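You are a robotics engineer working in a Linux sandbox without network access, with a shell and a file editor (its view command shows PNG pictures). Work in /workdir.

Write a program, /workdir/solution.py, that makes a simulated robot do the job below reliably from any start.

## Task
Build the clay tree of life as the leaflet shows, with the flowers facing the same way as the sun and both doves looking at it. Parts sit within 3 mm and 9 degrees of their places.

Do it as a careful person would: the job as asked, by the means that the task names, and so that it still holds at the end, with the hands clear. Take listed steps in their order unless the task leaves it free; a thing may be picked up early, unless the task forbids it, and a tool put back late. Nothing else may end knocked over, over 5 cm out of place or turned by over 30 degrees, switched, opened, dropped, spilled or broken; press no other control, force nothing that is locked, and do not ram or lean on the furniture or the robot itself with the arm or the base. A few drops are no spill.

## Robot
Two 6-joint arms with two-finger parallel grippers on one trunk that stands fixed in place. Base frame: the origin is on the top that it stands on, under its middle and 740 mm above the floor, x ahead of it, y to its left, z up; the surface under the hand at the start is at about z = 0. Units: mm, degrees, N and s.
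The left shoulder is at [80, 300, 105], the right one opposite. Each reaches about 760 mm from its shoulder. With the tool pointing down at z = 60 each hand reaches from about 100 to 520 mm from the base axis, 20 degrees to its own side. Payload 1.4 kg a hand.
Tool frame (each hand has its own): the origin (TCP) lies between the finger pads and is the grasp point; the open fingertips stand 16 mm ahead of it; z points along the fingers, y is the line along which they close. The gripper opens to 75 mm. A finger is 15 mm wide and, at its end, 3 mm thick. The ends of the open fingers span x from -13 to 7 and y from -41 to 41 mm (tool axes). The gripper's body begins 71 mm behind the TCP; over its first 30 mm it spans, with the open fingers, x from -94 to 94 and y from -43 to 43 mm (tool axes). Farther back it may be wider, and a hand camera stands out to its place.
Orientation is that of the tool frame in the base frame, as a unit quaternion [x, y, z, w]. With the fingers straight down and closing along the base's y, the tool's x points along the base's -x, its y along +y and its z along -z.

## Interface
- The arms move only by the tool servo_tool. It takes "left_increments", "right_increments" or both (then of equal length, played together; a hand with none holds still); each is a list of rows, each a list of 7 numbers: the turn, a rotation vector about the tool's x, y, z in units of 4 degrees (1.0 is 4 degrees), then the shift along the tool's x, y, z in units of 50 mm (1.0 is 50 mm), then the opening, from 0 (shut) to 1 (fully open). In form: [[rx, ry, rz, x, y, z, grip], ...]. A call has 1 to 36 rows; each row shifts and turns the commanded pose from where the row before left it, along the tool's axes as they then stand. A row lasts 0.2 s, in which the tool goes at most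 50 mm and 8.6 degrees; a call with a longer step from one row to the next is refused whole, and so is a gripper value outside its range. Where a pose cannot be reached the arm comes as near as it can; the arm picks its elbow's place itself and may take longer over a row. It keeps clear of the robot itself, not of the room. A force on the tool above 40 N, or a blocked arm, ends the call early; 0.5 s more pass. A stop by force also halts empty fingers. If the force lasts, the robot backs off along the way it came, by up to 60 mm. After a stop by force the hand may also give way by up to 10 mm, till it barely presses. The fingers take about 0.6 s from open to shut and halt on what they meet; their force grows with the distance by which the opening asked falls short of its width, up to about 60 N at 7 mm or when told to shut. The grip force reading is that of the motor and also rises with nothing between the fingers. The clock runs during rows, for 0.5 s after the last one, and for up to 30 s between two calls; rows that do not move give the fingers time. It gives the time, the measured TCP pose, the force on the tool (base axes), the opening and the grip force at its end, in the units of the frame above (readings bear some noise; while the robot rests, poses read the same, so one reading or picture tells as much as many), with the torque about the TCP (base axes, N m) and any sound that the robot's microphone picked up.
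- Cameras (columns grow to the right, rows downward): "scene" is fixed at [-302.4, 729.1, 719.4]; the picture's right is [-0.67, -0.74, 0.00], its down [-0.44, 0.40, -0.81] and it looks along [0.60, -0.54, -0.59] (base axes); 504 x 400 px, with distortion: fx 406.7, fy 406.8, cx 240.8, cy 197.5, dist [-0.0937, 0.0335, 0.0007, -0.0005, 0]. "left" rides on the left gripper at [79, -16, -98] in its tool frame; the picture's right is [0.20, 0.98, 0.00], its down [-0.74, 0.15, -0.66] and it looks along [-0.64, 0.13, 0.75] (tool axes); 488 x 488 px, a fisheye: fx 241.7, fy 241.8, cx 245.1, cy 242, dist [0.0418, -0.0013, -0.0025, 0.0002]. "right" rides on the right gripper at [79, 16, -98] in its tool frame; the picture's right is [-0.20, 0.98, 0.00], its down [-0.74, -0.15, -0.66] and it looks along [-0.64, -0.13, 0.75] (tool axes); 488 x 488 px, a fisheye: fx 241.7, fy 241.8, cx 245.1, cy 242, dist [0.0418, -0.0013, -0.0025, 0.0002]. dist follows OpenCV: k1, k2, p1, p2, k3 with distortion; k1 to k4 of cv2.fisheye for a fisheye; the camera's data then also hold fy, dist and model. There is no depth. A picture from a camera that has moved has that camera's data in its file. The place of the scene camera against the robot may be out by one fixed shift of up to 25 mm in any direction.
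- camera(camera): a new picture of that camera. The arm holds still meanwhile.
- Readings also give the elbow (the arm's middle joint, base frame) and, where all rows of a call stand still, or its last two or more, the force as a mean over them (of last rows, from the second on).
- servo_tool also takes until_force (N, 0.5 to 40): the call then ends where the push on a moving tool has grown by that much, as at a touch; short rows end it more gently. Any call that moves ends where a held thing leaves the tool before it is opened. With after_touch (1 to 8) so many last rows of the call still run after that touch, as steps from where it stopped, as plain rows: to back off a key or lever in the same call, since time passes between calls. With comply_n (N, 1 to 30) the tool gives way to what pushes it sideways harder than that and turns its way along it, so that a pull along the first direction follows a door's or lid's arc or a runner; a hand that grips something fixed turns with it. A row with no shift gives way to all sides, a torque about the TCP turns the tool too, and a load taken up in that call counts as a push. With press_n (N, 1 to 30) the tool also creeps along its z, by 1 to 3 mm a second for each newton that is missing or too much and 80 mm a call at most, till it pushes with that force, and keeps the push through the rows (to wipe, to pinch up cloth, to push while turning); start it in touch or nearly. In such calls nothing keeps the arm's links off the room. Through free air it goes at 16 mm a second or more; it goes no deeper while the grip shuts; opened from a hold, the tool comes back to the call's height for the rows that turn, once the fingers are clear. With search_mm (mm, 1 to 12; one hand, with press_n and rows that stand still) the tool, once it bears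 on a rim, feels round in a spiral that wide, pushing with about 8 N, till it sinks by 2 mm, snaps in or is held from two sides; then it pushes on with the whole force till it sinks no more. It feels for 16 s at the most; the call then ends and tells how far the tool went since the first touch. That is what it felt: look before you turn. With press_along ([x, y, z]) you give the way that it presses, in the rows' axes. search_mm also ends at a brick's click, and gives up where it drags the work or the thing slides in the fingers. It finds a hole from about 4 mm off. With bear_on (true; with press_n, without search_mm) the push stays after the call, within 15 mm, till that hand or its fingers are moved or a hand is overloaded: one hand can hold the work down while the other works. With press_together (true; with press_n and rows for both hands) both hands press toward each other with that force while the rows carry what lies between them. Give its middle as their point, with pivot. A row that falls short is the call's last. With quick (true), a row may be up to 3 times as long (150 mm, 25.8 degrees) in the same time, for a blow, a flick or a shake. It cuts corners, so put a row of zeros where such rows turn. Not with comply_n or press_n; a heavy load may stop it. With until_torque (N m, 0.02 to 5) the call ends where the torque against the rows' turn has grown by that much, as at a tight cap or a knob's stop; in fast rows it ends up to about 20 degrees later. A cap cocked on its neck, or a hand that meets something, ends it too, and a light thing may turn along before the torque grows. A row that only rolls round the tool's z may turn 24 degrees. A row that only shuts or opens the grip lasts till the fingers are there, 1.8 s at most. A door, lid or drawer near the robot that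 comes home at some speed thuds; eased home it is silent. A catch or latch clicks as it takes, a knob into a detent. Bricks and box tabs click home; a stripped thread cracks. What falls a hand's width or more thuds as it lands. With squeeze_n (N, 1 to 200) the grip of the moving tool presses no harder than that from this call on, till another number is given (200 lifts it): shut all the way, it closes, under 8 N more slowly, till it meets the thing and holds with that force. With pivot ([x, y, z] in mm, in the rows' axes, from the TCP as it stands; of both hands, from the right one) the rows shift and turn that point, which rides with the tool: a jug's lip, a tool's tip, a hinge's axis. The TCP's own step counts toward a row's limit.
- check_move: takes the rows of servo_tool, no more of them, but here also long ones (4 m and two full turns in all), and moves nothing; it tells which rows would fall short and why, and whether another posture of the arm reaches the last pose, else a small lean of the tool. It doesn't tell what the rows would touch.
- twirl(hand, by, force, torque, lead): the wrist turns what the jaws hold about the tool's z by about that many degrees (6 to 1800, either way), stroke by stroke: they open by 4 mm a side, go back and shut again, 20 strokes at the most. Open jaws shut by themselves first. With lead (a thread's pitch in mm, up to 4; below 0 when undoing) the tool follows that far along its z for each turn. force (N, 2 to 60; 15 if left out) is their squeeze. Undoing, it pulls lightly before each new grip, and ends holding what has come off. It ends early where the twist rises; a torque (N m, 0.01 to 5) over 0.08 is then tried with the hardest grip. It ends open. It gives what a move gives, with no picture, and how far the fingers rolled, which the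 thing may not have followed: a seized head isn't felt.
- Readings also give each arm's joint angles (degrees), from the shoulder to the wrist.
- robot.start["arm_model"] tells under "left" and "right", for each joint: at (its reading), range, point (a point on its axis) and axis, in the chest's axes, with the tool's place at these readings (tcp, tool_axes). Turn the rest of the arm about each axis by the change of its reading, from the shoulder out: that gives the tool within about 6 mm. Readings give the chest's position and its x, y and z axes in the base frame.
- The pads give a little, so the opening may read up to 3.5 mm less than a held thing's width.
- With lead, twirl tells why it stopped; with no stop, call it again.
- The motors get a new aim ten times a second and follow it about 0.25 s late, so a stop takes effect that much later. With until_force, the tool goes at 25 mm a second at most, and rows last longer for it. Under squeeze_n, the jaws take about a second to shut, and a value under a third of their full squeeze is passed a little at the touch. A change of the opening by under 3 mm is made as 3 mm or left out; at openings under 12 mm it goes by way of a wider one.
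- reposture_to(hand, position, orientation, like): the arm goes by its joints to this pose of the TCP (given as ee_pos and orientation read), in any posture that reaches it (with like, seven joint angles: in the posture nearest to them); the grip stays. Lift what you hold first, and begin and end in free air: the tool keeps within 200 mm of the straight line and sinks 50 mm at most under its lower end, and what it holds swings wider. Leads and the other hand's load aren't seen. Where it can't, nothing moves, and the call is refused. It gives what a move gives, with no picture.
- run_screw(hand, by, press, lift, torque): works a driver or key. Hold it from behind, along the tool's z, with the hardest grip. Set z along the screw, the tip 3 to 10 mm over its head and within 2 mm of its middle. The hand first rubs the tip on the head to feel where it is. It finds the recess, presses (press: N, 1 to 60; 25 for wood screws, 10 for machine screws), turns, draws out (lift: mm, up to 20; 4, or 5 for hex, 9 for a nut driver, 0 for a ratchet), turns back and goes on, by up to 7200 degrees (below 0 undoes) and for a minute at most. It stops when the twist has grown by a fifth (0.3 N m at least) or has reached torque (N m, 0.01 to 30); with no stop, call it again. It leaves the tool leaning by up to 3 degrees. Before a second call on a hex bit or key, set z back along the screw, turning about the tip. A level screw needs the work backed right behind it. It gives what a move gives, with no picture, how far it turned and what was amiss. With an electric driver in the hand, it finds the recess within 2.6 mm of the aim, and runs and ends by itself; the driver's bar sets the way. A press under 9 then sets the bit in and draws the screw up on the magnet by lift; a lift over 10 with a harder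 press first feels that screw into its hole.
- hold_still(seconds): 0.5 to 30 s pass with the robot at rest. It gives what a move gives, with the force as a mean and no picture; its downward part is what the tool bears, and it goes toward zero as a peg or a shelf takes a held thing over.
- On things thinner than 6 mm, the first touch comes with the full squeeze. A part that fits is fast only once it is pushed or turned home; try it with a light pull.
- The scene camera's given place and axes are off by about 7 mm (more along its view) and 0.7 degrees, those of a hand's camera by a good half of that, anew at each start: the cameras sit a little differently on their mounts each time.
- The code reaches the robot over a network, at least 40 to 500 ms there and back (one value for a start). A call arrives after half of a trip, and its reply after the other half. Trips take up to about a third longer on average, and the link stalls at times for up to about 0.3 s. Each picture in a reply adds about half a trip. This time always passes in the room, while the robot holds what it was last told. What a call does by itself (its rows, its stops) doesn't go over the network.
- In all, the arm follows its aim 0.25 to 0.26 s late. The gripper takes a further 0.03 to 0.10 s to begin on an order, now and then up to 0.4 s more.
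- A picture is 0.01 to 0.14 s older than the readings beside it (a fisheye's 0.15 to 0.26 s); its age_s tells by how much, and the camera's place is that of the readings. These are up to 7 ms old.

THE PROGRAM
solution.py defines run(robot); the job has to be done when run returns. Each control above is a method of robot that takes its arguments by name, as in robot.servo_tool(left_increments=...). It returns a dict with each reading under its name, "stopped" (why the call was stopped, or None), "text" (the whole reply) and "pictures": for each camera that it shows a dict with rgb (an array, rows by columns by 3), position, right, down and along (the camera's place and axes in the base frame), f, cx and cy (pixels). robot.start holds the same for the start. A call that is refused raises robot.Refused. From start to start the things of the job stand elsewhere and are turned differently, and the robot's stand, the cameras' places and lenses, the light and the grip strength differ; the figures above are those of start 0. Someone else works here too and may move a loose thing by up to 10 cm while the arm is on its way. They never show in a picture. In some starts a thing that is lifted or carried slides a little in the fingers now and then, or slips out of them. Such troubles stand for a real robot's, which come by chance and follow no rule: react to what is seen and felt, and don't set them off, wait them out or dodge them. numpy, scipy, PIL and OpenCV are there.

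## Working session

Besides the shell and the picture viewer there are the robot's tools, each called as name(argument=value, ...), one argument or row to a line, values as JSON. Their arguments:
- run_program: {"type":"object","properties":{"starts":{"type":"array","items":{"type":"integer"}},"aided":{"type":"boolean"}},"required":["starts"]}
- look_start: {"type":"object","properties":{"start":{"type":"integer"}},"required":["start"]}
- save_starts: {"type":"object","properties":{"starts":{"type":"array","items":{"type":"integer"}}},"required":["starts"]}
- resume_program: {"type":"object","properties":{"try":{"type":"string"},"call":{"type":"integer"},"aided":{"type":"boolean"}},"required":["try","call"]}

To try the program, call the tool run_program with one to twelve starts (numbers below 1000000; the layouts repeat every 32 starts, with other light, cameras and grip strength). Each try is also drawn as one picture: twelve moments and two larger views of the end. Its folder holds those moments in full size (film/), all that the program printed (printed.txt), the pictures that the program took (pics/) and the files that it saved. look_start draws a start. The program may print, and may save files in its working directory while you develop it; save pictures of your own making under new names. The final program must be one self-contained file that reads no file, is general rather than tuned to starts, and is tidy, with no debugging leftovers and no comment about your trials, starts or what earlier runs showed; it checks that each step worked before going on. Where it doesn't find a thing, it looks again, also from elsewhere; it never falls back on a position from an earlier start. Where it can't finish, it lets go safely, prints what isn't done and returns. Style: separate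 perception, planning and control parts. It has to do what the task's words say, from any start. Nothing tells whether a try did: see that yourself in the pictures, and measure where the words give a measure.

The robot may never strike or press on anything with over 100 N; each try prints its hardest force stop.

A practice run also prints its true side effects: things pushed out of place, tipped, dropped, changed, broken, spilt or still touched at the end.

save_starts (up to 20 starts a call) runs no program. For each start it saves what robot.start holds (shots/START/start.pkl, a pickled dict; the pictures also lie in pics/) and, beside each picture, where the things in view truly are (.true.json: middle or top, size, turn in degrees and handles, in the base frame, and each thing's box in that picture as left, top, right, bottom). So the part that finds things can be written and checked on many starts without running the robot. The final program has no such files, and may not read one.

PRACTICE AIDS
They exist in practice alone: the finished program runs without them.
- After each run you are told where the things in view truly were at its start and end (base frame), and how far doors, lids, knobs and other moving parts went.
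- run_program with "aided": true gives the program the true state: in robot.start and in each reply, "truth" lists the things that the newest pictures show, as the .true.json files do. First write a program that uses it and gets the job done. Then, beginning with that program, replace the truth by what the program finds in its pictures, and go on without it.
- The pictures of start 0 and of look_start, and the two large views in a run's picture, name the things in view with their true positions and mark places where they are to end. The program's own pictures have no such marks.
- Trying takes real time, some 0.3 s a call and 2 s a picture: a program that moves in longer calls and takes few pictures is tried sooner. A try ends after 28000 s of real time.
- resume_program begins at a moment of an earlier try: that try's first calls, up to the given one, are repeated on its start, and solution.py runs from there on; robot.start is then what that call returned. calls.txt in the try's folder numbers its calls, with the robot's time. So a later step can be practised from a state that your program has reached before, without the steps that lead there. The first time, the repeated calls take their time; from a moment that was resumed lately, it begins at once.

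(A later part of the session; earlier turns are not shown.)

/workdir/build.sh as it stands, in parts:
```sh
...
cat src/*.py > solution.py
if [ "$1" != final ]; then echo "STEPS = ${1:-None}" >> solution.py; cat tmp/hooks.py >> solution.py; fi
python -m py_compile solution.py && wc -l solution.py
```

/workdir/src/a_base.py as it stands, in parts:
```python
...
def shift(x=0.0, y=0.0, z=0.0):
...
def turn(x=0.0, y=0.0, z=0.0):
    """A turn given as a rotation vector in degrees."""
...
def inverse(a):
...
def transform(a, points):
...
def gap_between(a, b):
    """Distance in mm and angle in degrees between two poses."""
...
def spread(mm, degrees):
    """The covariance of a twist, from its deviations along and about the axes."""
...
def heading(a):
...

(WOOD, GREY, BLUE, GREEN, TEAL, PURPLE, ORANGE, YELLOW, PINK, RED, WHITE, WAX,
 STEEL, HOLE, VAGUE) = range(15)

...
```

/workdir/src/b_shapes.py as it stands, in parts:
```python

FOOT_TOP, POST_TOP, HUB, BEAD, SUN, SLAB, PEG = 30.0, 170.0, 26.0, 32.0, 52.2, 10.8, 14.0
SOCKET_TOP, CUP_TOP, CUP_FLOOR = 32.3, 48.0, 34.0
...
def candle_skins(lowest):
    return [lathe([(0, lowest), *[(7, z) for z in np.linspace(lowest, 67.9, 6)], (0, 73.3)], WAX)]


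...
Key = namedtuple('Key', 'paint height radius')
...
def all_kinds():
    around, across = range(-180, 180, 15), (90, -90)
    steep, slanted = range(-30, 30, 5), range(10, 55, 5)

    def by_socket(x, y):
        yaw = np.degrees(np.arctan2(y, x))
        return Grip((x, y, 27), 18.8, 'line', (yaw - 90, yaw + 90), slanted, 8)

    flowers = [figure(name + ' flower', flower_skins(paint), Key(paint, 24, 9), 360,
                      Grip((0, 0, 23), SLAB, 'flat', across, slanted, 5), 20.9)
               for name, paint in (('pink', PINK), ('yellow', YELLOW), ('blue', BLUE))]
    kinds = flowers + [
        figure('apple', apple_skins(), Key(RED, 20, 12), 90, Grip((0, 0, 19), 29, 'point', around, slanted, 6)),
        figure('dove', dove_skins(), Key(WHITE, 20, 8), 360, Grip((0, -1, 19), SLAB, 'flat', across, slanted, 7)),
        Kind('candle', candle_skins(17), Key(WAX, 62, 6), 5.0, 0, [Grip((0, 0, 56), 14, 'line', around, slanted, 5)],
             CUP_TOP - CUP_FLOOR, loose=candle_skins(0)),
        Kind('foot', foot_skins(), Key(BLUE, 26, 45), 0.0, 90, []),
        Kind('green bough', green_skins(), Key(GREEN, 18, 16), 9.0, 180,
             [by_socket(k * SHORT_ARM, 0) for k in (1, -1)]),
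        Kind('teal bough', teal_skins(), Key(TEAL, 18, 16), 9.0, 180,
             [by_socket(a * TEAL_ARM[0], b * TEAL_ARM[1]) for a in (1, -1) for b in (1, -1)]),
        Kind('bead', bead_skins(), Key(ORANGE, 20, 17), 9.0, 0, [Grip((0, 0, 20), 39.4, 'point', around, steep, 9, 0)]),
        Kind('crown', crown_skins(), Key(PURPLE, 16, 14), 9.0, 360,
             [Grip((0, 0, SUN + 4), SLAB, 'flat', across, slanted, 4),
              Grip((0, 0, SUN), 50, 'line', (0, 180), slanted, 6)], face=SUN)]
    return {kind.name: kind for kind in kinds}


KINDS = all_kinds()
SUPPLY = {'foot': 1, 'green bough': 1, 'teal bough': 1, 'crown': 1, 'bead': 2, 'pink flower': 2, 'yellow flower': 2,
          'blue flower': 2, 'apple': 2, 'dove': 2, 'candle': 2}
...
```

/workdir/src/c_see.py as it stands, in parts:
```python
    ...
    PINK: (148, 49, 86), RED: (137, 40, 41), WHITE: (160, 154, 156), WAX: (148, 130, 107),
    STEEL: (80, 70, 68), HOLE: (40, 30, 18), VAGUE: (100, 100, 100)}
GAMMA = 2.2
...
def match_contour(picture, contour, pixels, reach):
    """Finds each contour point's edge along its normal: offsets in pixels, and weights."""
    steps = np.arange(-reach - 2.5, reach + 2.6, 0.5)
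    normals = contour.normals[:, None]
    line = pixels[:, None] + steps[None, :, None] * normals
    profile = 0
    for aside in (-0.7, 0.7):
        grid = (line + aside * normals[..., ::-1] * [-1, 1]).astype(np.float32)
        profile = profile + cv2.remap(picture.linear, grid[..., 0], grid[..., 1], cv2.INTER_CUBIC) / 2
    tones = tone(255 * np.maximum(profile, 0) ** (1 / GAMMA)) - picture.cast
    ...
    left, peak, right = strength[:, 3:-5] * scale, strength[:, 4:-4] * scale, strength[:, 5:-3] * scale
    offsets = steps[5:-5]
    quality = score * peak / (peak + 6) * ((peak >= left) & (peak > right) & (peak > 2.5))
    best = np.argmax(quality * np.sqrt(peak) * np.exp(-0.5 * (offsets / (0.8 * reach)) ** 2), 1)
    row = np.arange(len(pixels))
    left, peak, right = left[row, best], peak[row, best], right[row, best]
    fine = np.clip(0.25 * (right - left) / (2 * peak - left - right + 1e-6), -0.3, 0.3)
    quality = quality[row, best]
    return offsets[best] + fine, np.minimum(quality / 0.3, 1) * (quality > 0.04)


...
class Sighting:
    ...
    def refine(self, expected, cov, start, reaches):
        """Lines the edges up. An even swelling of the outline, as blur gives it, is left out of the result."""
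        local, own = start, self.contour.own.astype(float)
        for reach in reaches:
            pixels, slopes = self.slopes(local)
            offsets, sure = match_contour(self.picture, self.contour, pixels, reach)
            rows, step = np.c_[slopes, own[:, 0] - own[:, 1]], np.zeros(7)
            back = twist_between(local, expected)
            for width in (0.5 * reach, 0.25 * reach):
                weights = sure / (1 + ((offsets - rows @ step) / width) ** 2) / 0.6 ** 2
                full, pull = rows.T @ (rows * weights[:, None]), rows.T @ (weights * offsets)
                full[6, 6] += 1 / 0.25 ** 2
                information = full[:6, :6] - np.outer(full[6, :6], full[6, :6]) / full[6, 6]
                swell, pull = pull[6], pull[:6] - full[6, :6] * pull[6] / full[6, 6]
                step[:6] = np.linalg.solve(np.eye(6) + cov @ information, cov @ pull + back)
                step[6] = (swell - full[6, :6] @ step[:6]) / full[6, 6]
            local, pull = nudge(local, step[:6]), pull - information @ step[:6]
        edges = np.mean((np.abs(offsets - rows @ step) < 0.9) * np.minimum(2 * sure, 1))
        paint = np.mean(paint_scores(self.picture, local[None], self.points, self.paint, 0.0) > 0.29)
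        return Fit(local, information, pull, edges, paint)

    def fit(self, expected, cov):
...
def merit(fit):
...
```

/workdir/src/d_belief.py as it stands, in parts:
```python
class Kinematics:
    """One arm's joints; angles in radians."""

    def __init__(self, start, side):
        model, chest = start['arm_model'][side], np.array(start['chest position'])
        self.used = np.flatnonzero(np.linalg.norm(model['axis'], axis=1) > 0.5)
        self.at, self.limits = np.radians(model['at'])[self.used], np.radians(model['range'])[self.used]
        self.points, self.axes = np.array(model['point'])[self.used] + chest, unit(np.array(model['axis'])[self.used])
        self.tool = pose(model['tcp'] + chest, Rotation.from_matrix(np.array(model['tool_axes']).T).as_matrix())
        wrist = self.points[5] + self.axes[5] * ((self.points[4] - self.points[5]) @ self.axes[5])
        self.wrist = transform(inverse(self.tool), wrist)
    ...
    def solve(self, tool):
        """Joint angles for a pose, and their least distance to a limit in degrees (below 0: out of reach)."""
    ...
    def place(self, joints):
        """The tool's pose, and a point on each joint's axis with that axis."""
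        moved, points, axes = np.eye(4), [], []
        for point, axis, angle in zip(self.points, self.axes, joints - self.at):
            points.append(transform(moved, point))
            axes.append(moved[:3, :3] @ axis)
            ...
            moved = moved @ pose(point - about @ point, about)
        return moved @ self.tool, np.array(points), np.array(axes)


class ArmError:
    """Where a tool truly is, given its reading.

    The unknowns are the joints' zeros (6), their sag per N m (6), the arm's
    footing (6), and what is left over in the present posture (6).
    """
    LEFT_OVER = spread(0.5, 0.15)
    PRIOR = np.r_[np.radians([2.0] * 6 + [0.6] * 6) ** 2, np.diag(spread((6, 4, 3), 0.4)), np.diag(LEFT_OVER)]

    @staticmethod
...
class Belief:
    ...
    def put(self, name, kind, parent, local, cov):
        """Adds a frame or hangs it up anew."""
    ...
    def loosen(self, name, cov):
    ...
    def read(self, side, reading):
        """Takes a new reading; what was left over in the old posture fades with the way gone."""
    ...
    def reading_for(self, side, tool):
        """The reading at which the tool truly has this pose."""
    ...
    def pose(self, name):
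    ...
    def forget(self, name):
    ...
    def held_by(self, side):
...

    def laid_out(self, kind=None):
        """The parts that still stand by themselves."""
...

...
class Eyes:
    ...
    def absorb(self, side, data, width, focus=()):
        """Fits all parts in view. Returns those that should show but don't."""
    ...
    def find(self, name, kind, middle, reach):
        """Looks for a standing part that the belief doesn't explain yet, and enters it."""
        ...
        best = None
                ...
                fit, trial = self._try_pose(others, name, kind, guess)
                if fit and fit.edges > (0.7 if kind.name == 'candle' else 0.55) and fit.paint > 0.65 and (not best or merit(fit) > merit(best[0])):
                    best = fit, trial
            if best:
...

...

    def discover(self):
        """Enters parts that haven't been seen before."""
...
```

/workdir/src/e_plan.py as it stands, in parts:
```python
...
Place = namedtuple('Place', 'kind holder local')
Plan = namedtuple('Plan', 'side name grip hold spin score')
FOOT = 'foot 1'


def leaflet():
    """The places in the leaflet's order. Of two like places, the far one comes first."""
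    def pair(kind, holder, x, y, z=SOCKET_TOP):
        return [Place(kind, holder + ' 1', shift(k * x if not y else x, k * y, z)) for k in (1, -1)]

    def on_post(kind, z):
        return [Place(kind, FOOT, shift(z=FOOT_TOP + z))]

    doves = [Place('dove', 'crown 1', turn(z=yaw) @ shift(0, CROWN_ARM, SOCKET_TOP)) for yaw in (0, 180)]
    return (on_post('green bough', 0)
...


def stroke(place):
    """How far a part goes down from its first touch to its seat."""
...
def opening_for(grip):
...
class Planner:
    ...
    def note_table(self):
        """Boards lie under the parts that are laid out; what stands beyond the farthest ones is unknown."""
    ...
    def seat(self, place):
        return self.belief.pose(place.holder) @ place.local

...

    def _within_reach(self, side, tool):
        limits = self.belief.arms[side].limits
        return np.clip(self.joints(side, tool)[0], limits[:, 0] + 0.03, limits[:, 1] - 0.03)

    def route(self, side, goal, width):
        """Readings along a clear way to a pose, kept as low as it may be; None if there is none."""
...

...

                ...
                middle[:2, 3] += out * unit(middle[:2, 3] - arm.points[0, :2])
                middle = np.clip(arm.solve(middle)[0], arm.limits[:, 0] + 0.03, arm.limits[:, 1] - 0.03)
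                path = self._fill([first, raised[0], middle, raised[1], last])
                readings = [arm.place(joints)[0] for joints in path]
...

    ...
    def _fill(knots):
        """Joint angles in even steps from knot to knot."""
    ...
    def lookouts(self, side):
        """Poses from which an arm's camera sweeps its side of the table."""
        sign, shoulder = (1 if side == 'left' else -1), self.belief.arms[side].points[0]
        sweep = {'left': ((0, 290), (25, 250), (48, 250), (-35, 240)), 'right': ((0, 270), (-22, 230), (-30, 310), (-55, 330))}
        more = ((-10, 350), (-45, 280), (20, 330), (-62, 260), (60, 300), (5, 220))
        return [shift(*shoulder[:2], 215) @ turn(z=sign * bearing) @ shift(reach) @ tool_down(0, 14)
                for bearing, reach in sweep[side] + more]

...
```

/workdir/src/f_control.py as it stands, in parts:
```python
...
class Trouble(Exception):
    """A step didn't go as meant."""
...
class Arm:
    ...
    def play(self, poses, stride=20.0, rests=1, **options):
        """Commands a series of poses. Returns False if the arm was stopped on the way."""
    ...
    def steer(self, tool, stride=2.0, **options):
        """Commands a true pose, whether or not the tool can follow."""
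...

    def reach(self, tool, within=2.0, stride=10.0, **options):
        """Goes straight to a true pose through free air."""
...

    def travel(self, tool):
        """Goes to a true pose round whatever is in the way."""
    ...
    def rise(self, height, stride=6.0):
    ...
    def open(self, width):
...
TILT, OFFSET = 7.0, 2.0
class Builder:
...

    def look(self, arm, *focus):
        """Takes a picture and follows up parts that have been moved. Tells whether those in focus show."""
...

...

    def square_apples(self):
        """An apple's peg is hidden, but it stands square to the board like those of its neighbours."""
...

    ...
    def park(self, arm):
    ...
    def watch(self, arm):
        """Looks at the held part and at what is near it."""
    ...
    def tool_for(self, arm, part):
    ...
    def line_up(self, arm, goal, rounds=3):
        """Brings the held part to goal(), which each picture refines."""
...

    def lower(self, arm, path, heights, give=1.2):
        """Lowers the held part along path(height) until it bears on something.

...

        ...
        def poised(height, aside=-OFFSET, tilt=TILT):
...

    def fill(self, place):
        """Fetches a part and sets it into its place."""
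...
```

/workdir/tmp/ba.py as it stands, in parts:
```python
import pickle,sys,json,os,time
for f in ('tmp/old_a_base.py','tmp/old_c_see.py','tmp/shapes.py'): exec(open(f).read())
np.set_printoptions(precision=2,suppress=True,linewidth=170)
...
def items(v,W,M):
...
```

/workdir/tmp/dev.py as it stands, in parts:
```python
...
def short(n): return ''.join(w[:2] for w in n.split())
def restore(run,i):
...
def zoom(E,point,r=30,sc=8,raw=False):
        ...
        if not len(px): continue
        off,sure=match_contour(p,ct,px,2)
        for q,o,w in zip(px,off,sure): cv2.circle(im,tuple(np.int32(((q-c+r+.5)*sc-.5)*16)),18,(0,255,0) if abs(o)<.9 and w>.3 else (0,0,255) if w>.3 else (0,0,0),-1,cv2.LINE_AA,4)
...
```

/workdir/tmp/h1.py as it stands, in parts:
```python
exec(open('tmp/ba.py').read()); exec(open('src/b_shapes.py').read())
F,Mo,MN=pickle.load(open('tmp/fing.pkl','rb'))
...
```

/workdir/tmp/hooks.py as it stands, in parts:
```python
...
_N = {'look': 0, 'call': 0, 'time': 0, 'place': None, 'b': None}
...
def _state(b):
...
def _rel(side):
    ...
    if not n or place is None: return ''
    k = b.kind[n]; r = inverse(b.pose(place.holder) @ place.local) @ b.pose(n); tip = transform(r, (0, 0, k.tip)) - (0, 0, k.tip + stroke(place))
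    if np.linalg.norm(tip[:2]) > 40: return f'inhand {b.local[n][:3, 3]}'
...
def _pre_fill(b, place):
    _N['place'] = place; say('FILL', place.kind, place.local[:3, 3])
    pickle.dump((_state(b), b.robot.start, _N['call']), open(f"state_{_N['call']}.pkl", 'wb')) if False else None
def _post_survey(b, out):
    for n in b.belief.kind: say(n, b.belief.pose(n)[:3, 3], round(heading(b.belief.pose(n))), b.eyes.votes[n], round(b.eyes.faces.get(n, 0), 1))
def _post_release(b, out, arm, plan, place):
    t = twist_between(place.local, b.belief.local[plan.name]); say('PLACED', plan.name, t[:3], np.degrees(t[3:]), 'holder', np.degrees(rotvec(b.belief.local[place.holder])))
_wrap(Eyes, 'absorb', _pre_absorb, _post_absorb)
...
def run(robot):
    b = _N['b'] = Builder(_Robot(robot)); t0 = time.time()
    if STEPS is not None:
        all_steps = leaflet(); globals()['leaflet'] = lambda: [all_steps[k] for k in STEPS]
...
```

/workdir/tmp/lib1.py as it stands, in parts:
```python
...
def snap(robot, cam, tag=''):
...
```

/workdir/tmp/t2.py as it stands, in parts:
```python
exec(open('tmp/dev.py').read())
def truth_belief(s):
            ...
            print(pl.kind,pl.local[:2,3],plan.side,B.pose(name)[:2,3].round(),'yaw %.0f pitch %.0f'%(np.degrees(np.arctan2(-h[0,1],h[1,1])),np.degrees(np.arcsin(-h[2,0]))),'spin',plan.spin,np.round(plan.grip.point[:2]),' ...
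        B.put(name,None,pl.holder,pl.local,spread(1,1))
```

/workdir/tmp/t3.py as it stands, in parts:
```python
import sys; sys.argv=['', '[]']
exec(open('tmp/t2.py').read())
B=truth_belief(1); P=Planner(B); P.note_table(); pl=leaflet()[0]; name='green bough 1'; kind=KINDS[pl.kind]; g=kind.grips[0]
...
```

View /workdir/tmp/o.png

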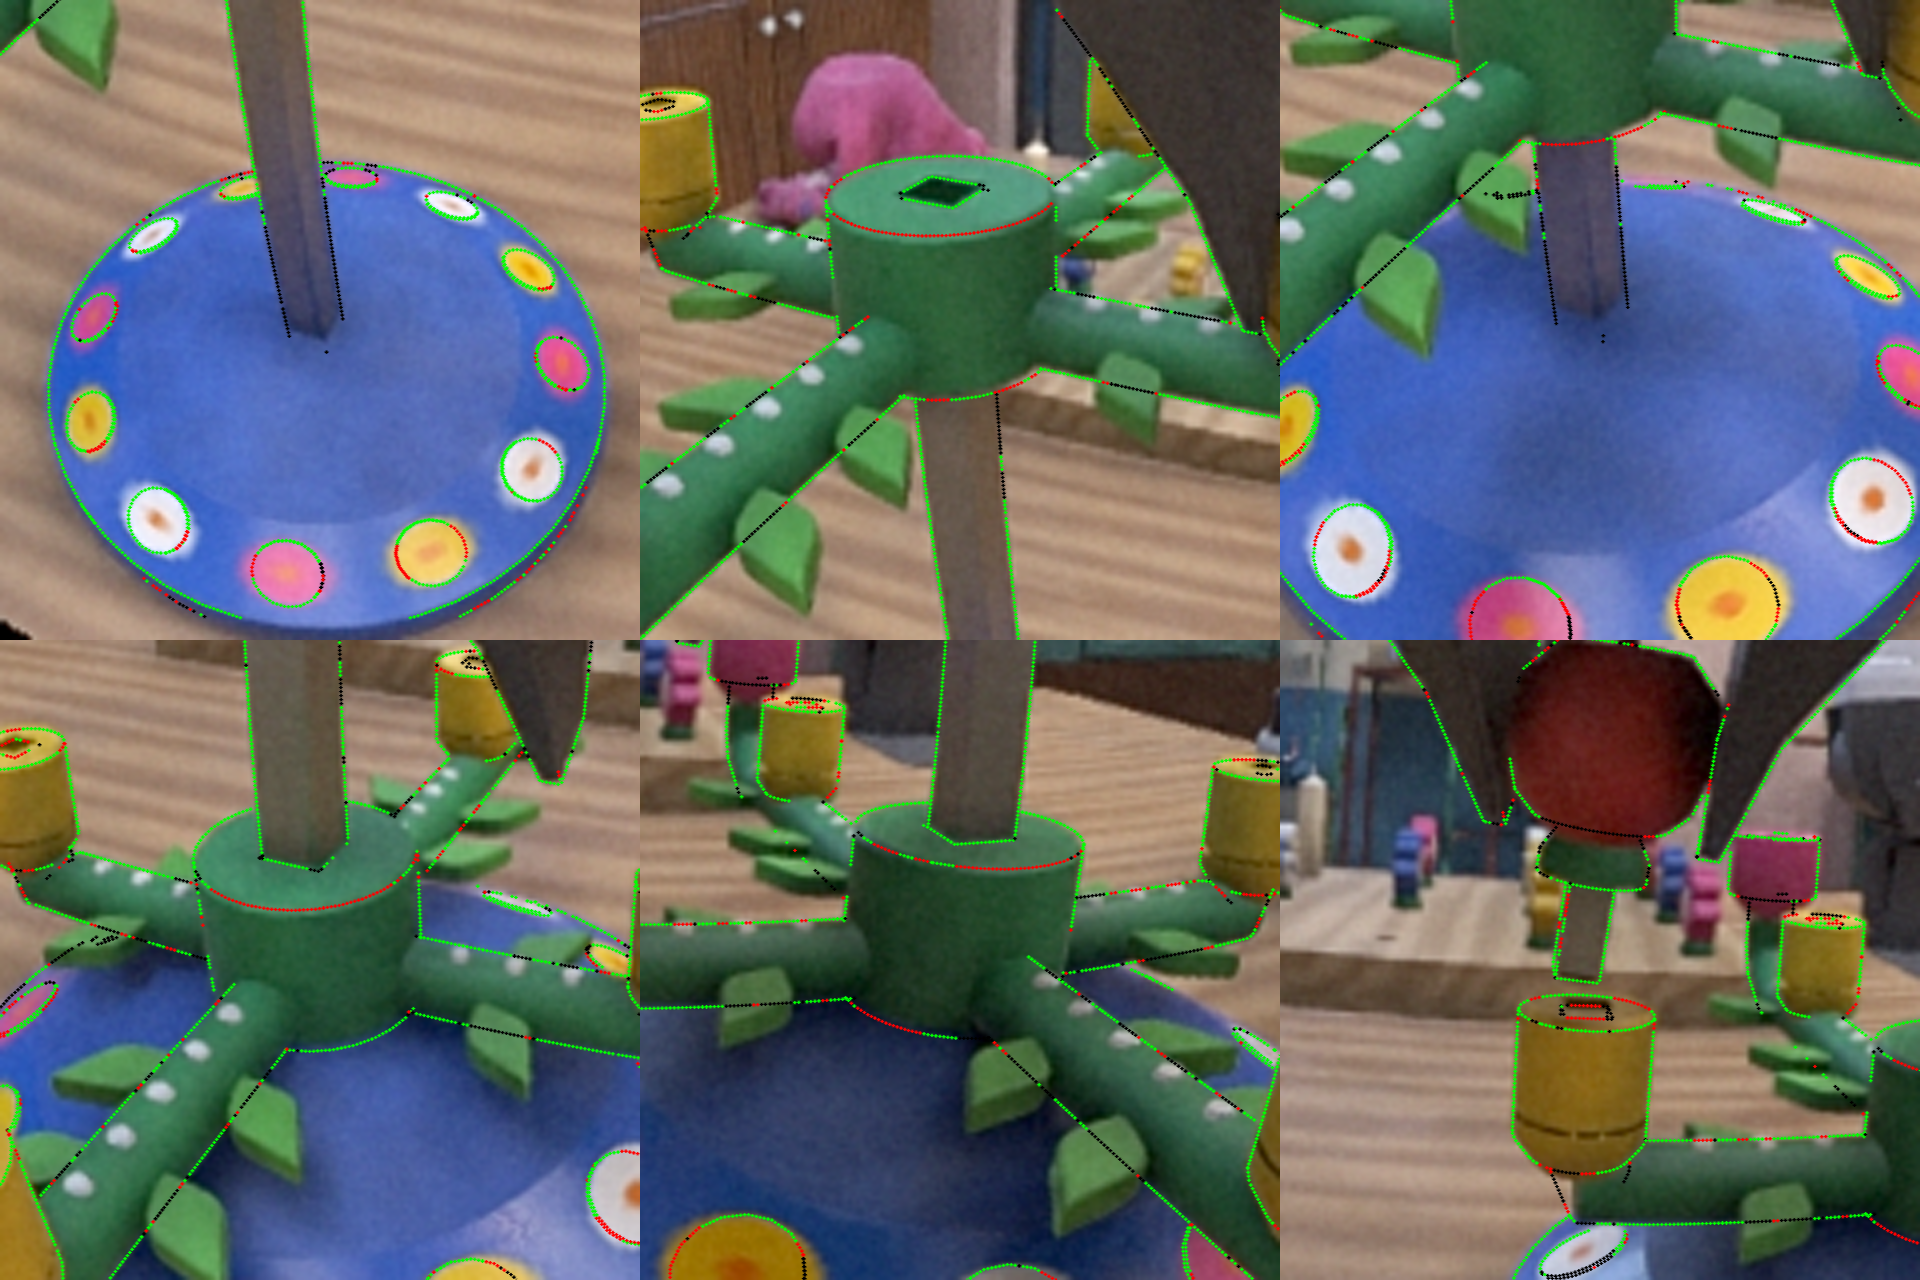

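```bash
cd /workdir; cat > tmp/ed.py <<'E'
class F:
    def __init__(s,p): s.p='/workdir/src/'+p if '/' not in p else '/workdir/'+p; s.s=open(s.p).read()
    def r(s,a,b,n=1):
        assert s.s.count(a)>=1,('missing',a)
        assert n==0 or s.s.count(a)==n,('count',s.s.count(a),a)
        s.s=s.s.replace(a,b); return s
    def cut(s,a,b,new):
        i=s.s.index(a); j=s.s.index(b,i+1) if b else len(s.s); s.s=s.s[:i]+new+s.s[j:]; return s
    def w(s): open(s.p,'w').write(s.s)
E
python - <<'E'
import sys; sys.path.insert(0,'/workdir/tmp')
from ed import F
F('a_base.py').r("""WHITE, WAX,
 STEEL, HOLE, VAGUE) = range(15)""","""WHITE, WAX,
 CREAM, STEEL, HOLE, VAGUE) = range(16)""").w()
F('b_shapes.py').r("= 30.0, 170.0,","= 34.2, 170.0,").r("(0, 73.3)], WAX)]","(0, 73.3)], [WAX] * 6 + [CREAM])]").r("Key(WAX, 62, 6)","Key(CREAM, 70, 6)").w()
f=F('c_see.py').r("    STEEL: (80, 70, 68),","    CREAM: (200, 195, 182), STEEL: (80, 70, 68),")
f.r('''    """Finds each contour point's edge along its normal: offsets in pixels, and weights."""''','''    """Finds each contour point's edge along its normal.

    Gives the offsets in pixels, how sure they are, and how clear an edge was to be expected.
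    """''')
f.r("    return offsets[best] + fine, np.minimum(quality / 0.3, 1) * (quality > 0.04)","""    blending = np.max(np.transpose(swapped)[len(offsets) // 2] * own, 1)
    clear = (1 - 0.95 * np.minimum(2 * blending, 1)) * np.where(own.all(1), 0.4, 1)
    return offsets[best] + fine, np.minimum(quality / 0.3, 1) * (quality > 0.04), clear""")
f.r("offsets, sure = match_contour","offsets, sure, clear = match_contour")
f.r("edges = np.mean((np.abs(offsets - rows @ step) < 0.9) * np.minimum(2 * sure, 1))","edges = np.sum(clear * (np.abs(offsets - rows @ step) < 0.9) * np.minimum(2 * sure, 1)) / (clear.sum() + 1)")
f.w()
f=F('d_belief.py')
f.r('''    """One arm's joints; angles in radians."""
''','''    """One arm's joints; angles in radians, stiffness in N m per radian."""
    STIFFNESS = np.array([300, 330, 330, 20, 12, 10])
''')
f.r('''        return moved @ self.tool, np.array(points), np.array(axes)
''','''        return moved @ self.tool, np.array(points), np.array(axes)

    def within_limits(self, joints, margin=0.03):
        return np.clip(joints, self.limits[:, 0] + margin, self.limits[:, 1] - margin)

    def loaded(self, tool, point, force):
        """The command under which the soft joints push with a force at a point of the tool, without bending."""
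        joints = self.solve(tool)[0]
        plain, points, axes = self.place(joints)
        torques = np.cross(axes, transform(tool, point) - points) @ force / 1000
        return self.place(self.within_limits(joints + torques / self.STIFFNESS, 0.004))[0] @ inverse(plain) @ tool
''')
f.r('''    def laid_out(self''','''    def only(self, kind_name):
        return next(name for name, kind in self.kind.items() if kind.name == kind_name)

    def touching(self, kind, at):
        """The parts that one of this kind at this pose would run into."""
        own = cKDTree(transform(at, kind.cloud))
        return [name for name, other in self.kind.items()
                if own.query(transform(self.pose(name), other.sparse), distance_upper_bound=3)[0].min() < 1.5]

    def laid_out(self''')
f.r("if fit and fit.edges > (0.7 if kind.name == 'candle' else 0.55) and fit.paint > 0.65 and (not best or merit(fit) > merit(best[0])):\n                    best = fit, trial",
"""if fit and fit.edges > 0.6 and fit.paint > 0.65 and (not best or merit(fit) > merit(best[0])):
                    rivals = others.touching(kind, trial.pose(name))
                    if all(others.kind[rival].radius < kind.radius for rival in rivals):
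                        best = fit, trial""")
f.cut("    def discover(self):",None,'''    def confirmed(self, kind):
        return sum(self.votes[name] > 0 for name in self.belief.laid_out(kind))

    def discover(self):
        """Enters parts that haven't been seen before, and drops finds that don't bear out."""
        belief = self.belief
        for kind_name, count in SUPPLY.items():
            kind = KINDS[kind_name]
            for name in belief.laid_out(kind):
                rivals = belief.touching(kind, belief.pose(name))
                if self.votes[name] < 0 or any(belief.kind[rival].radius > kind.radius for rival in rivals):
                    belief.forget(name)
            for name in (f'{kind_name} {k + 1}' for k in range(2 * count + 1)):
                if name not in belief.kind and (self.confirmed(kind) >= count
                                                or not self.find(name, kind, belief.pose(self.side)[:2, 3], 240)):
                    break

    def keep_best(self):
        for kind_name, count in SUPPLY.items():
            for name in sorted(self.belief.laid_out(KINDS[kind_name]), key=self.votes.get)[:-count]:
                self.belief.forget(name)
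''')
f.w()
f=F('e_plan.py')
f.r("FOOT = 'foot 1'\n","").r("holder + ' 1'","holder").r("Place(kind, FOOT,","Place(kind, 'foot',").r("'crown 1'","'crown'")
f.r("return self.belief.pose(place.holder) @ place.local","return self.belief.pose(self.belief.only(place.holder)) @ place.local")
f.cut("    def _within_reach","    def route",'''    def _within_reach(self, side, tool):
        return self.belief.arms[side].within_limits(self.joints(side, tool)[0])

''')
f.r("middle = np.clip(arm.solve(middle)[0], arm.limits[:, 0] + 0.03, arm.limits[:, 1] - 0.03)\n                path = self._fill([first, raised[0], middle, raised[1], last])","path = self._fill([first, raised[0], arm.within_limits(arm.solve(middle)[0]), raised[1], last])")
f.cut("        sweep = {","        return [shift(*shoulder",'''        sweep = {'left': ((0, 280), (45, 250), (15, 220), (-35, 240)), 'right': ((0, 280), (0, 210), (-25, 220), (-35, 310))}
        more = ((-10, 350), (-45, 270), (25, 310), (-62, 260), (60, 300), (-10, 200))
''')
f.w()
f=F('f_control.py')
f.r('''    def reach(self''','''    def press(self, tool, point, newtons):
        """Commands a true pose together with a push straight down at a point of the tool."""
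        reading = self.belief.reading_for(self.side, tool)
        return self.play([self.belief.arms[self.side].loaded(reading, point, np.array([0, 0, -newtons]))], 1.5)

    def reach(self''')
f.cut("    def look(self","    def square_apples",'''    def snap(self, arm, focus=()):
        data = self.robot.camera(camera=arm.side)['pictures'][arm.side]
        return self.eyes.absorb(arm.side, data, arm.width, focus)

    def look(self, arm, *focus):
        """Takes a picture and follows up parts that have been moved. Tells whether those in focus show."""
        for name in self.snap(arm, focus):
            if self.belief.parent[name] is None:
                self.eyes.find(name, self.belief.kind[name], self.belief.pose(name)[:2, 3], 130)
        return all(name in self.eyes.fits for name in focus)

    def survey(self):
        """Sweeps the table until every part has been seen from two places."""
        for side, arm in self.arms.items():
            self.eyes.absorb(side, self.robot.start['pictures'][side], arm.width)
            arm.travel(self.planner.lookouts(side)[0])
        for first, last in ((0, 4), (4, 7), (7, 10)):
            for side, arm in self.arms.items():
                for lookout in self.planner.lookouts(side)[first:last]:
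                    arm.travel(lookout)
                    self.snap(arm)
                    self.eyes.discover()
                self.park(arm)
            if all(self.eyes.confirmed(KINDS[name]) >= count for name, count in SUPPLY.items()):
                break
        self.eyes.keep_best()
        if not self.belief.laid_out(KINDS['foot']):
            raise Trouble('the foot was not found')
        self.planner.note_table()
        self.square_apples()

''')
f.cut("    def lower(self","    def fill(",'''    def height(self, arm, path):
        """How far the held part's tip is above where path(0) would have it."""
        name = self.belief.held_by(arm.side)
        tip = (0, 0, self.belief.kind[name].tip)
        return (transform(self.belief.pose(name), tip) - transform(path(0), tip))[2]

    def lower(self, arm, path, heights, give):
        """Lowers the held part along path(height). Tells whether it came to bear on something.

        The first height lies in free air, where the step takes up the joints' friction.
        """
        arm.command = arm.reading
        arm.steer(self.tool_for(arm, path(heights[0])))
        arm.command = arm.reading
        for height in heights[1:]:
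            arm.steer(self.tool_for(arm, path(height)), 2.5)
            if self.height(arm, path) > height + give:
                return True
        return False

    def bear(self, arm, path, newtons):
        """Pushes the held part down along path(height) from where it is. Gives the way that it went."""
        name, height = self.belief.held_by(arm.side), self.height(arm, path)
        tip = transform(self.belief.local[name], (0, 0, self.belief.kind[name].tip))
        arm.press(self.tool_for(arm, path(height)), tip, newtons)
        return height - self.height(arm, path)

    def push_home(self, arm, path, bottom):
        """Pushes until the part sinks no more, then eases off. Gives the way that is left to its seat."""
        newtons = 4
        while newtons < 9 and self.height(arm, path) > bottom - 4:
            if self.bear(arm, path, newtons) < 0.6:
                newtons += 2 if self.height(arm, path) > bottom else 4
        self.bear(arm, path, 0.5)
        return self.height(arm, path) - bottom

    def plug(self, arm, place, spin):
        """Sets a peg into its hole. It comes leaning, so that one corner dips in and is drawn to the hole's corner."""
        kind = KINDS[place.kind]

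        def seat():
            return self.planner.seat(place) @ turn(z=spin)

        def path(aside=-OFFSET, tilt=TILT):
            return lambda height: self.planner.poised(kind, seat(), height, corner, aside, tilt)

        corners = self.planner.corners(arm.side, seat(), arm.width, TILT)
        corner = corners[0]
        arm.travel(self.tool_for(arm, path()(25)))
        self.watch(arm)
        for attempt in range(8):
            corner, aside = corners[attempt % len(corners)], -OFFSET
            self.line_up(arm, lambda: path()(5.5))
            if self.lower(arm, path(), (2.5, 0, -1.2, -2.4, -3.6, -4.8), 1.2):
                self.bear(arm, path(), 3)
                caught, sank = max(self.height(arm, path()) - 2.5, -4.5), 0
                while self.height(arm, path()) > caught and aside < 10:
                    aside += 2.5 * (sank < 0.6)
                    sank = self.bear(arm, path(aside), 3)
                self.bear(arm, path(aside / 2, TILT / 2), 3)
            self.bear(arm, path(0, 0), 2)
            if self.push_home(arm, path(0, 0), -kind.stem) < 2:
                return
            self.belief.loosen(self.belief.only(place.holder), spread(0.2, (0.7, 0.7, 2)))
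            arm.steer(self.tool_for(arm, path(0, 0)(6)))
        raise Trouble(f'the {kind.name} would not go in')

    def thread(self, arm, place, spin):
        """Slides a part down the post."""
        length = stroke(place)

        def path(offset=(0, 0)):
            return lambda height: self.planner.seat(place) @ shift(*offset, length + height) @ turn(z=spin)

        arm.travel(self.tool_for(arm, path()(12)))
        self.watch(arm)
        for attempt in range(14):
            aimed = path(min(0.9 * np.sqrt(attempt // 2), 2.2) * np.array([np.cos(2.4 * attempt), np.sin(2.4 * attempt)]))
            self.line_up(arm, lambda: aimed(5))
            if not self.lower(arm, aimed, (2, -1, -3, -5, -8), 2.0) or self.bear(arm, aimed, 3) + self.bear(arm, aimed, 3) > 3:
                break
            arm.steer(self.tool_for(arm, aimed(6)))
        else:
            raise Trouble(f'the {place.kind} would not go onto the post')
        while self.height(arm, path()) > 5 - length:
            self.watch(arm)
            height = self.height(arm, path())
            if self.lower(arm, path(), np.linspace(height - 1.5, max(height - 48, 2 - length), 6), 3.0):
                break
        if self.push_home(arm, path(), -length) > 2:
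            raise Trouble(f'the {place.kind} sticks on the post')

    def release(self, arm, plan, place):
        name, holder = plan.name, self.belief.only(place.holder)
        arm.open(opening_for(plan.grip))
        local = place.local @ turn(z=0 if KINDS[place.kind].period else plan.spin)
        self.belief.put(name, None, holder, local, spread((0.4, 0.4, 0.6), (1, 1, 2)))
        self.belief.loosen(holder, spread(0.3, (0.3, 0.3, 1)))
        arm.rise(30, 5)
        seen = self.look(arm, name)
        mm, degrees = gap_between(local, self.belief.local[name])
        if not seen or mm > 2.5 or degrees > 7:
            print(f'The {name} may not sit right.')

''')
f.w()
f=F('tmp/hooks.py').r("b.pose(place.holder)","b.pose(b.only(place.holder))").r("b.belief.local[place.holder]","b.belief.local[b.belief.only(place.holder)]")
f.r("    pickle.dump((_state(b), b.robot.start, _N['call']), open(f\"state_{_N['call']}.pkl\", 'wb')) if False else None\n","    pickle.dump((_state(b), _N['steps'].index(place.local.tobytes()+place.kind.encode())), open(f\"state_{_N['call']}.pkl\", 'wb'))\n")
f.r("    if STEPS is not None:","    pickle.dump(robot.start, open('start.pkl', 'wb')); _N['steps'] = [p.local.tobytes()+p.kind.encode() for p in leaflet()]\n    if STEPS is not None:")
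f.w()
F('tmp/t2.py').r("B.put(name,None,pl.holder,","B.put(name,None,B.only(pl.holder),").w()
F('tmp/dev.py').r("off,sure=","off,sure,_=").w()
E
cat > tmp/t4.py <<'E'
# replay the survey of a run
exec(open('tmp/dev.py').read())
def survey(run,last,verbose=False):
    B,E,*_=restore(run,1)
    for i in range(1,last+1):
        B2,_,side,data,w,f=restore(run,i)
        for k in B.arms: B.read(k,B2.readings[k])
        before=set(B.kind); ab=E.absorb(side,data,w)
        if i>2: E.discover()
        if verbose: print(i,'absent',[short(a) for a in ab],' '.join(('+' if n not in before else '')+short(n)+':%.0f/%.0f'%(100*f.edges,100*f.paint) for n,f in E.fits.items()),'dropped',before-set(B.kind))
    return B,E
if __name__=='__main__':
    t=time.time(); B,E=survey(sys.argv[1],int(sys.argv[2]),True); print(time.time()-t)
    for n in B.kind: print(n,B.pose(n)[:3,3].round(),round(heading(B.pose(n))),E.votes[n],round(E.faces.get(n,0),1))
E
python tmp/t4.py 012_start1 10
```

```text
1 absent [] +le:95/99 dropped set()
2 absent [] +ri:62/73 dropped set()
3 absent [] +le:98/100 +grbo1:82/96 +be1:87/98 +be2:66/97 +yefl1:69/92 +ca1:62/100 dropped set()
4 absent ['yefl1'] +le:94/96 grbo1:83/96 be1:94/100 be2:86/100 ca1:44/100 +cr1:86/94 dropped {'yellow flower 1'}
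5 absent [] +le:80/79 grbo1:82/92 cr1:87/87 be1:84/100 be2:80/100 ca1:45/100 dropped set()
6 absent [] +le:88/86 grbo1:72/92 ca1:72/98 +fo1:79/87 +tebo1:81/92 dropped set()
7 absent [] +ri:87/85 +pifl1:69/79 +blfl1:77/81 +ap1:85/99 +do1:87/93 +do2:83/85 +ca2:91/100 +ca3:91/100 +ca4:61/95 dropped set()
8 absent [] +ri:85/84 fo1:76/86 do1:81/91 pifl1:75/82 blfl1:75/80 ap1:84/98 do2:89/82 ca2:95/100 ca3:91/100 +pifl2:64/90 +yefl1:61/84 +blfl2:78/81 +ap2:96/100 dropped set()
9 absent [] +ri:96/93 fo1:72/89 ap1:95/100 blfl1:75/78 do1:68/91 yefl1:57/89 do2:86/92 pifl1:75/80 ca2:88/100 ca3:88/100 dropped set()
10 absent [] +ri:97/91 fo1:82/87 ap1:84/98 do2:80/88 blfl1:76/80 pifl2:81/95 ca3:84/100 grbo1:68/84 +yefl2:71/85 dropped set()
37.082529067993164
green bough 1 [364. 367.   9.] -5 4 0
bead 1 [248. 420.   9.] 0 2 0
bead 2 [254. 492.   9.] 0 2 0
candle 1 [404. 330.   5.] 0 1 0
crown 1 [176. 456.   9.] -5 1 0
foot 1 [226.  88.   0.] -1 3 0
teal bough 1 [219. 309.   9.] -5 0 0
pink flower 1 [ 340. -306.   22.] -3 2 0.6
blue flower 1 [ 341. -234.   22.] 0 3 1.1
apple 1 [ 342. -162.   22.] 0 3 0
dove 1 [ 278. -305.   22.] -1 2 0
dove 2 [ 403. -235.   22.] 0 3 0
candle 2 [ 402. -307.    5.] 0 2 0
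candle 3 [ 404. -163.    5.] 0 3 0
candle 4 [ 536. -255.    5.] 0 0 0
pink flower 2 [ 218. -159.   22.] -1 1 0
yellow flower 1 [ 279. -233.   22.] -1 1 0
blue flower 2 [ 217. -232.   22.] -1 0 0
apple 2 [ 216. -304.   22.] 0 0 0
yellow flower 2 [ 280. -161.   22.] -1 0 0
```

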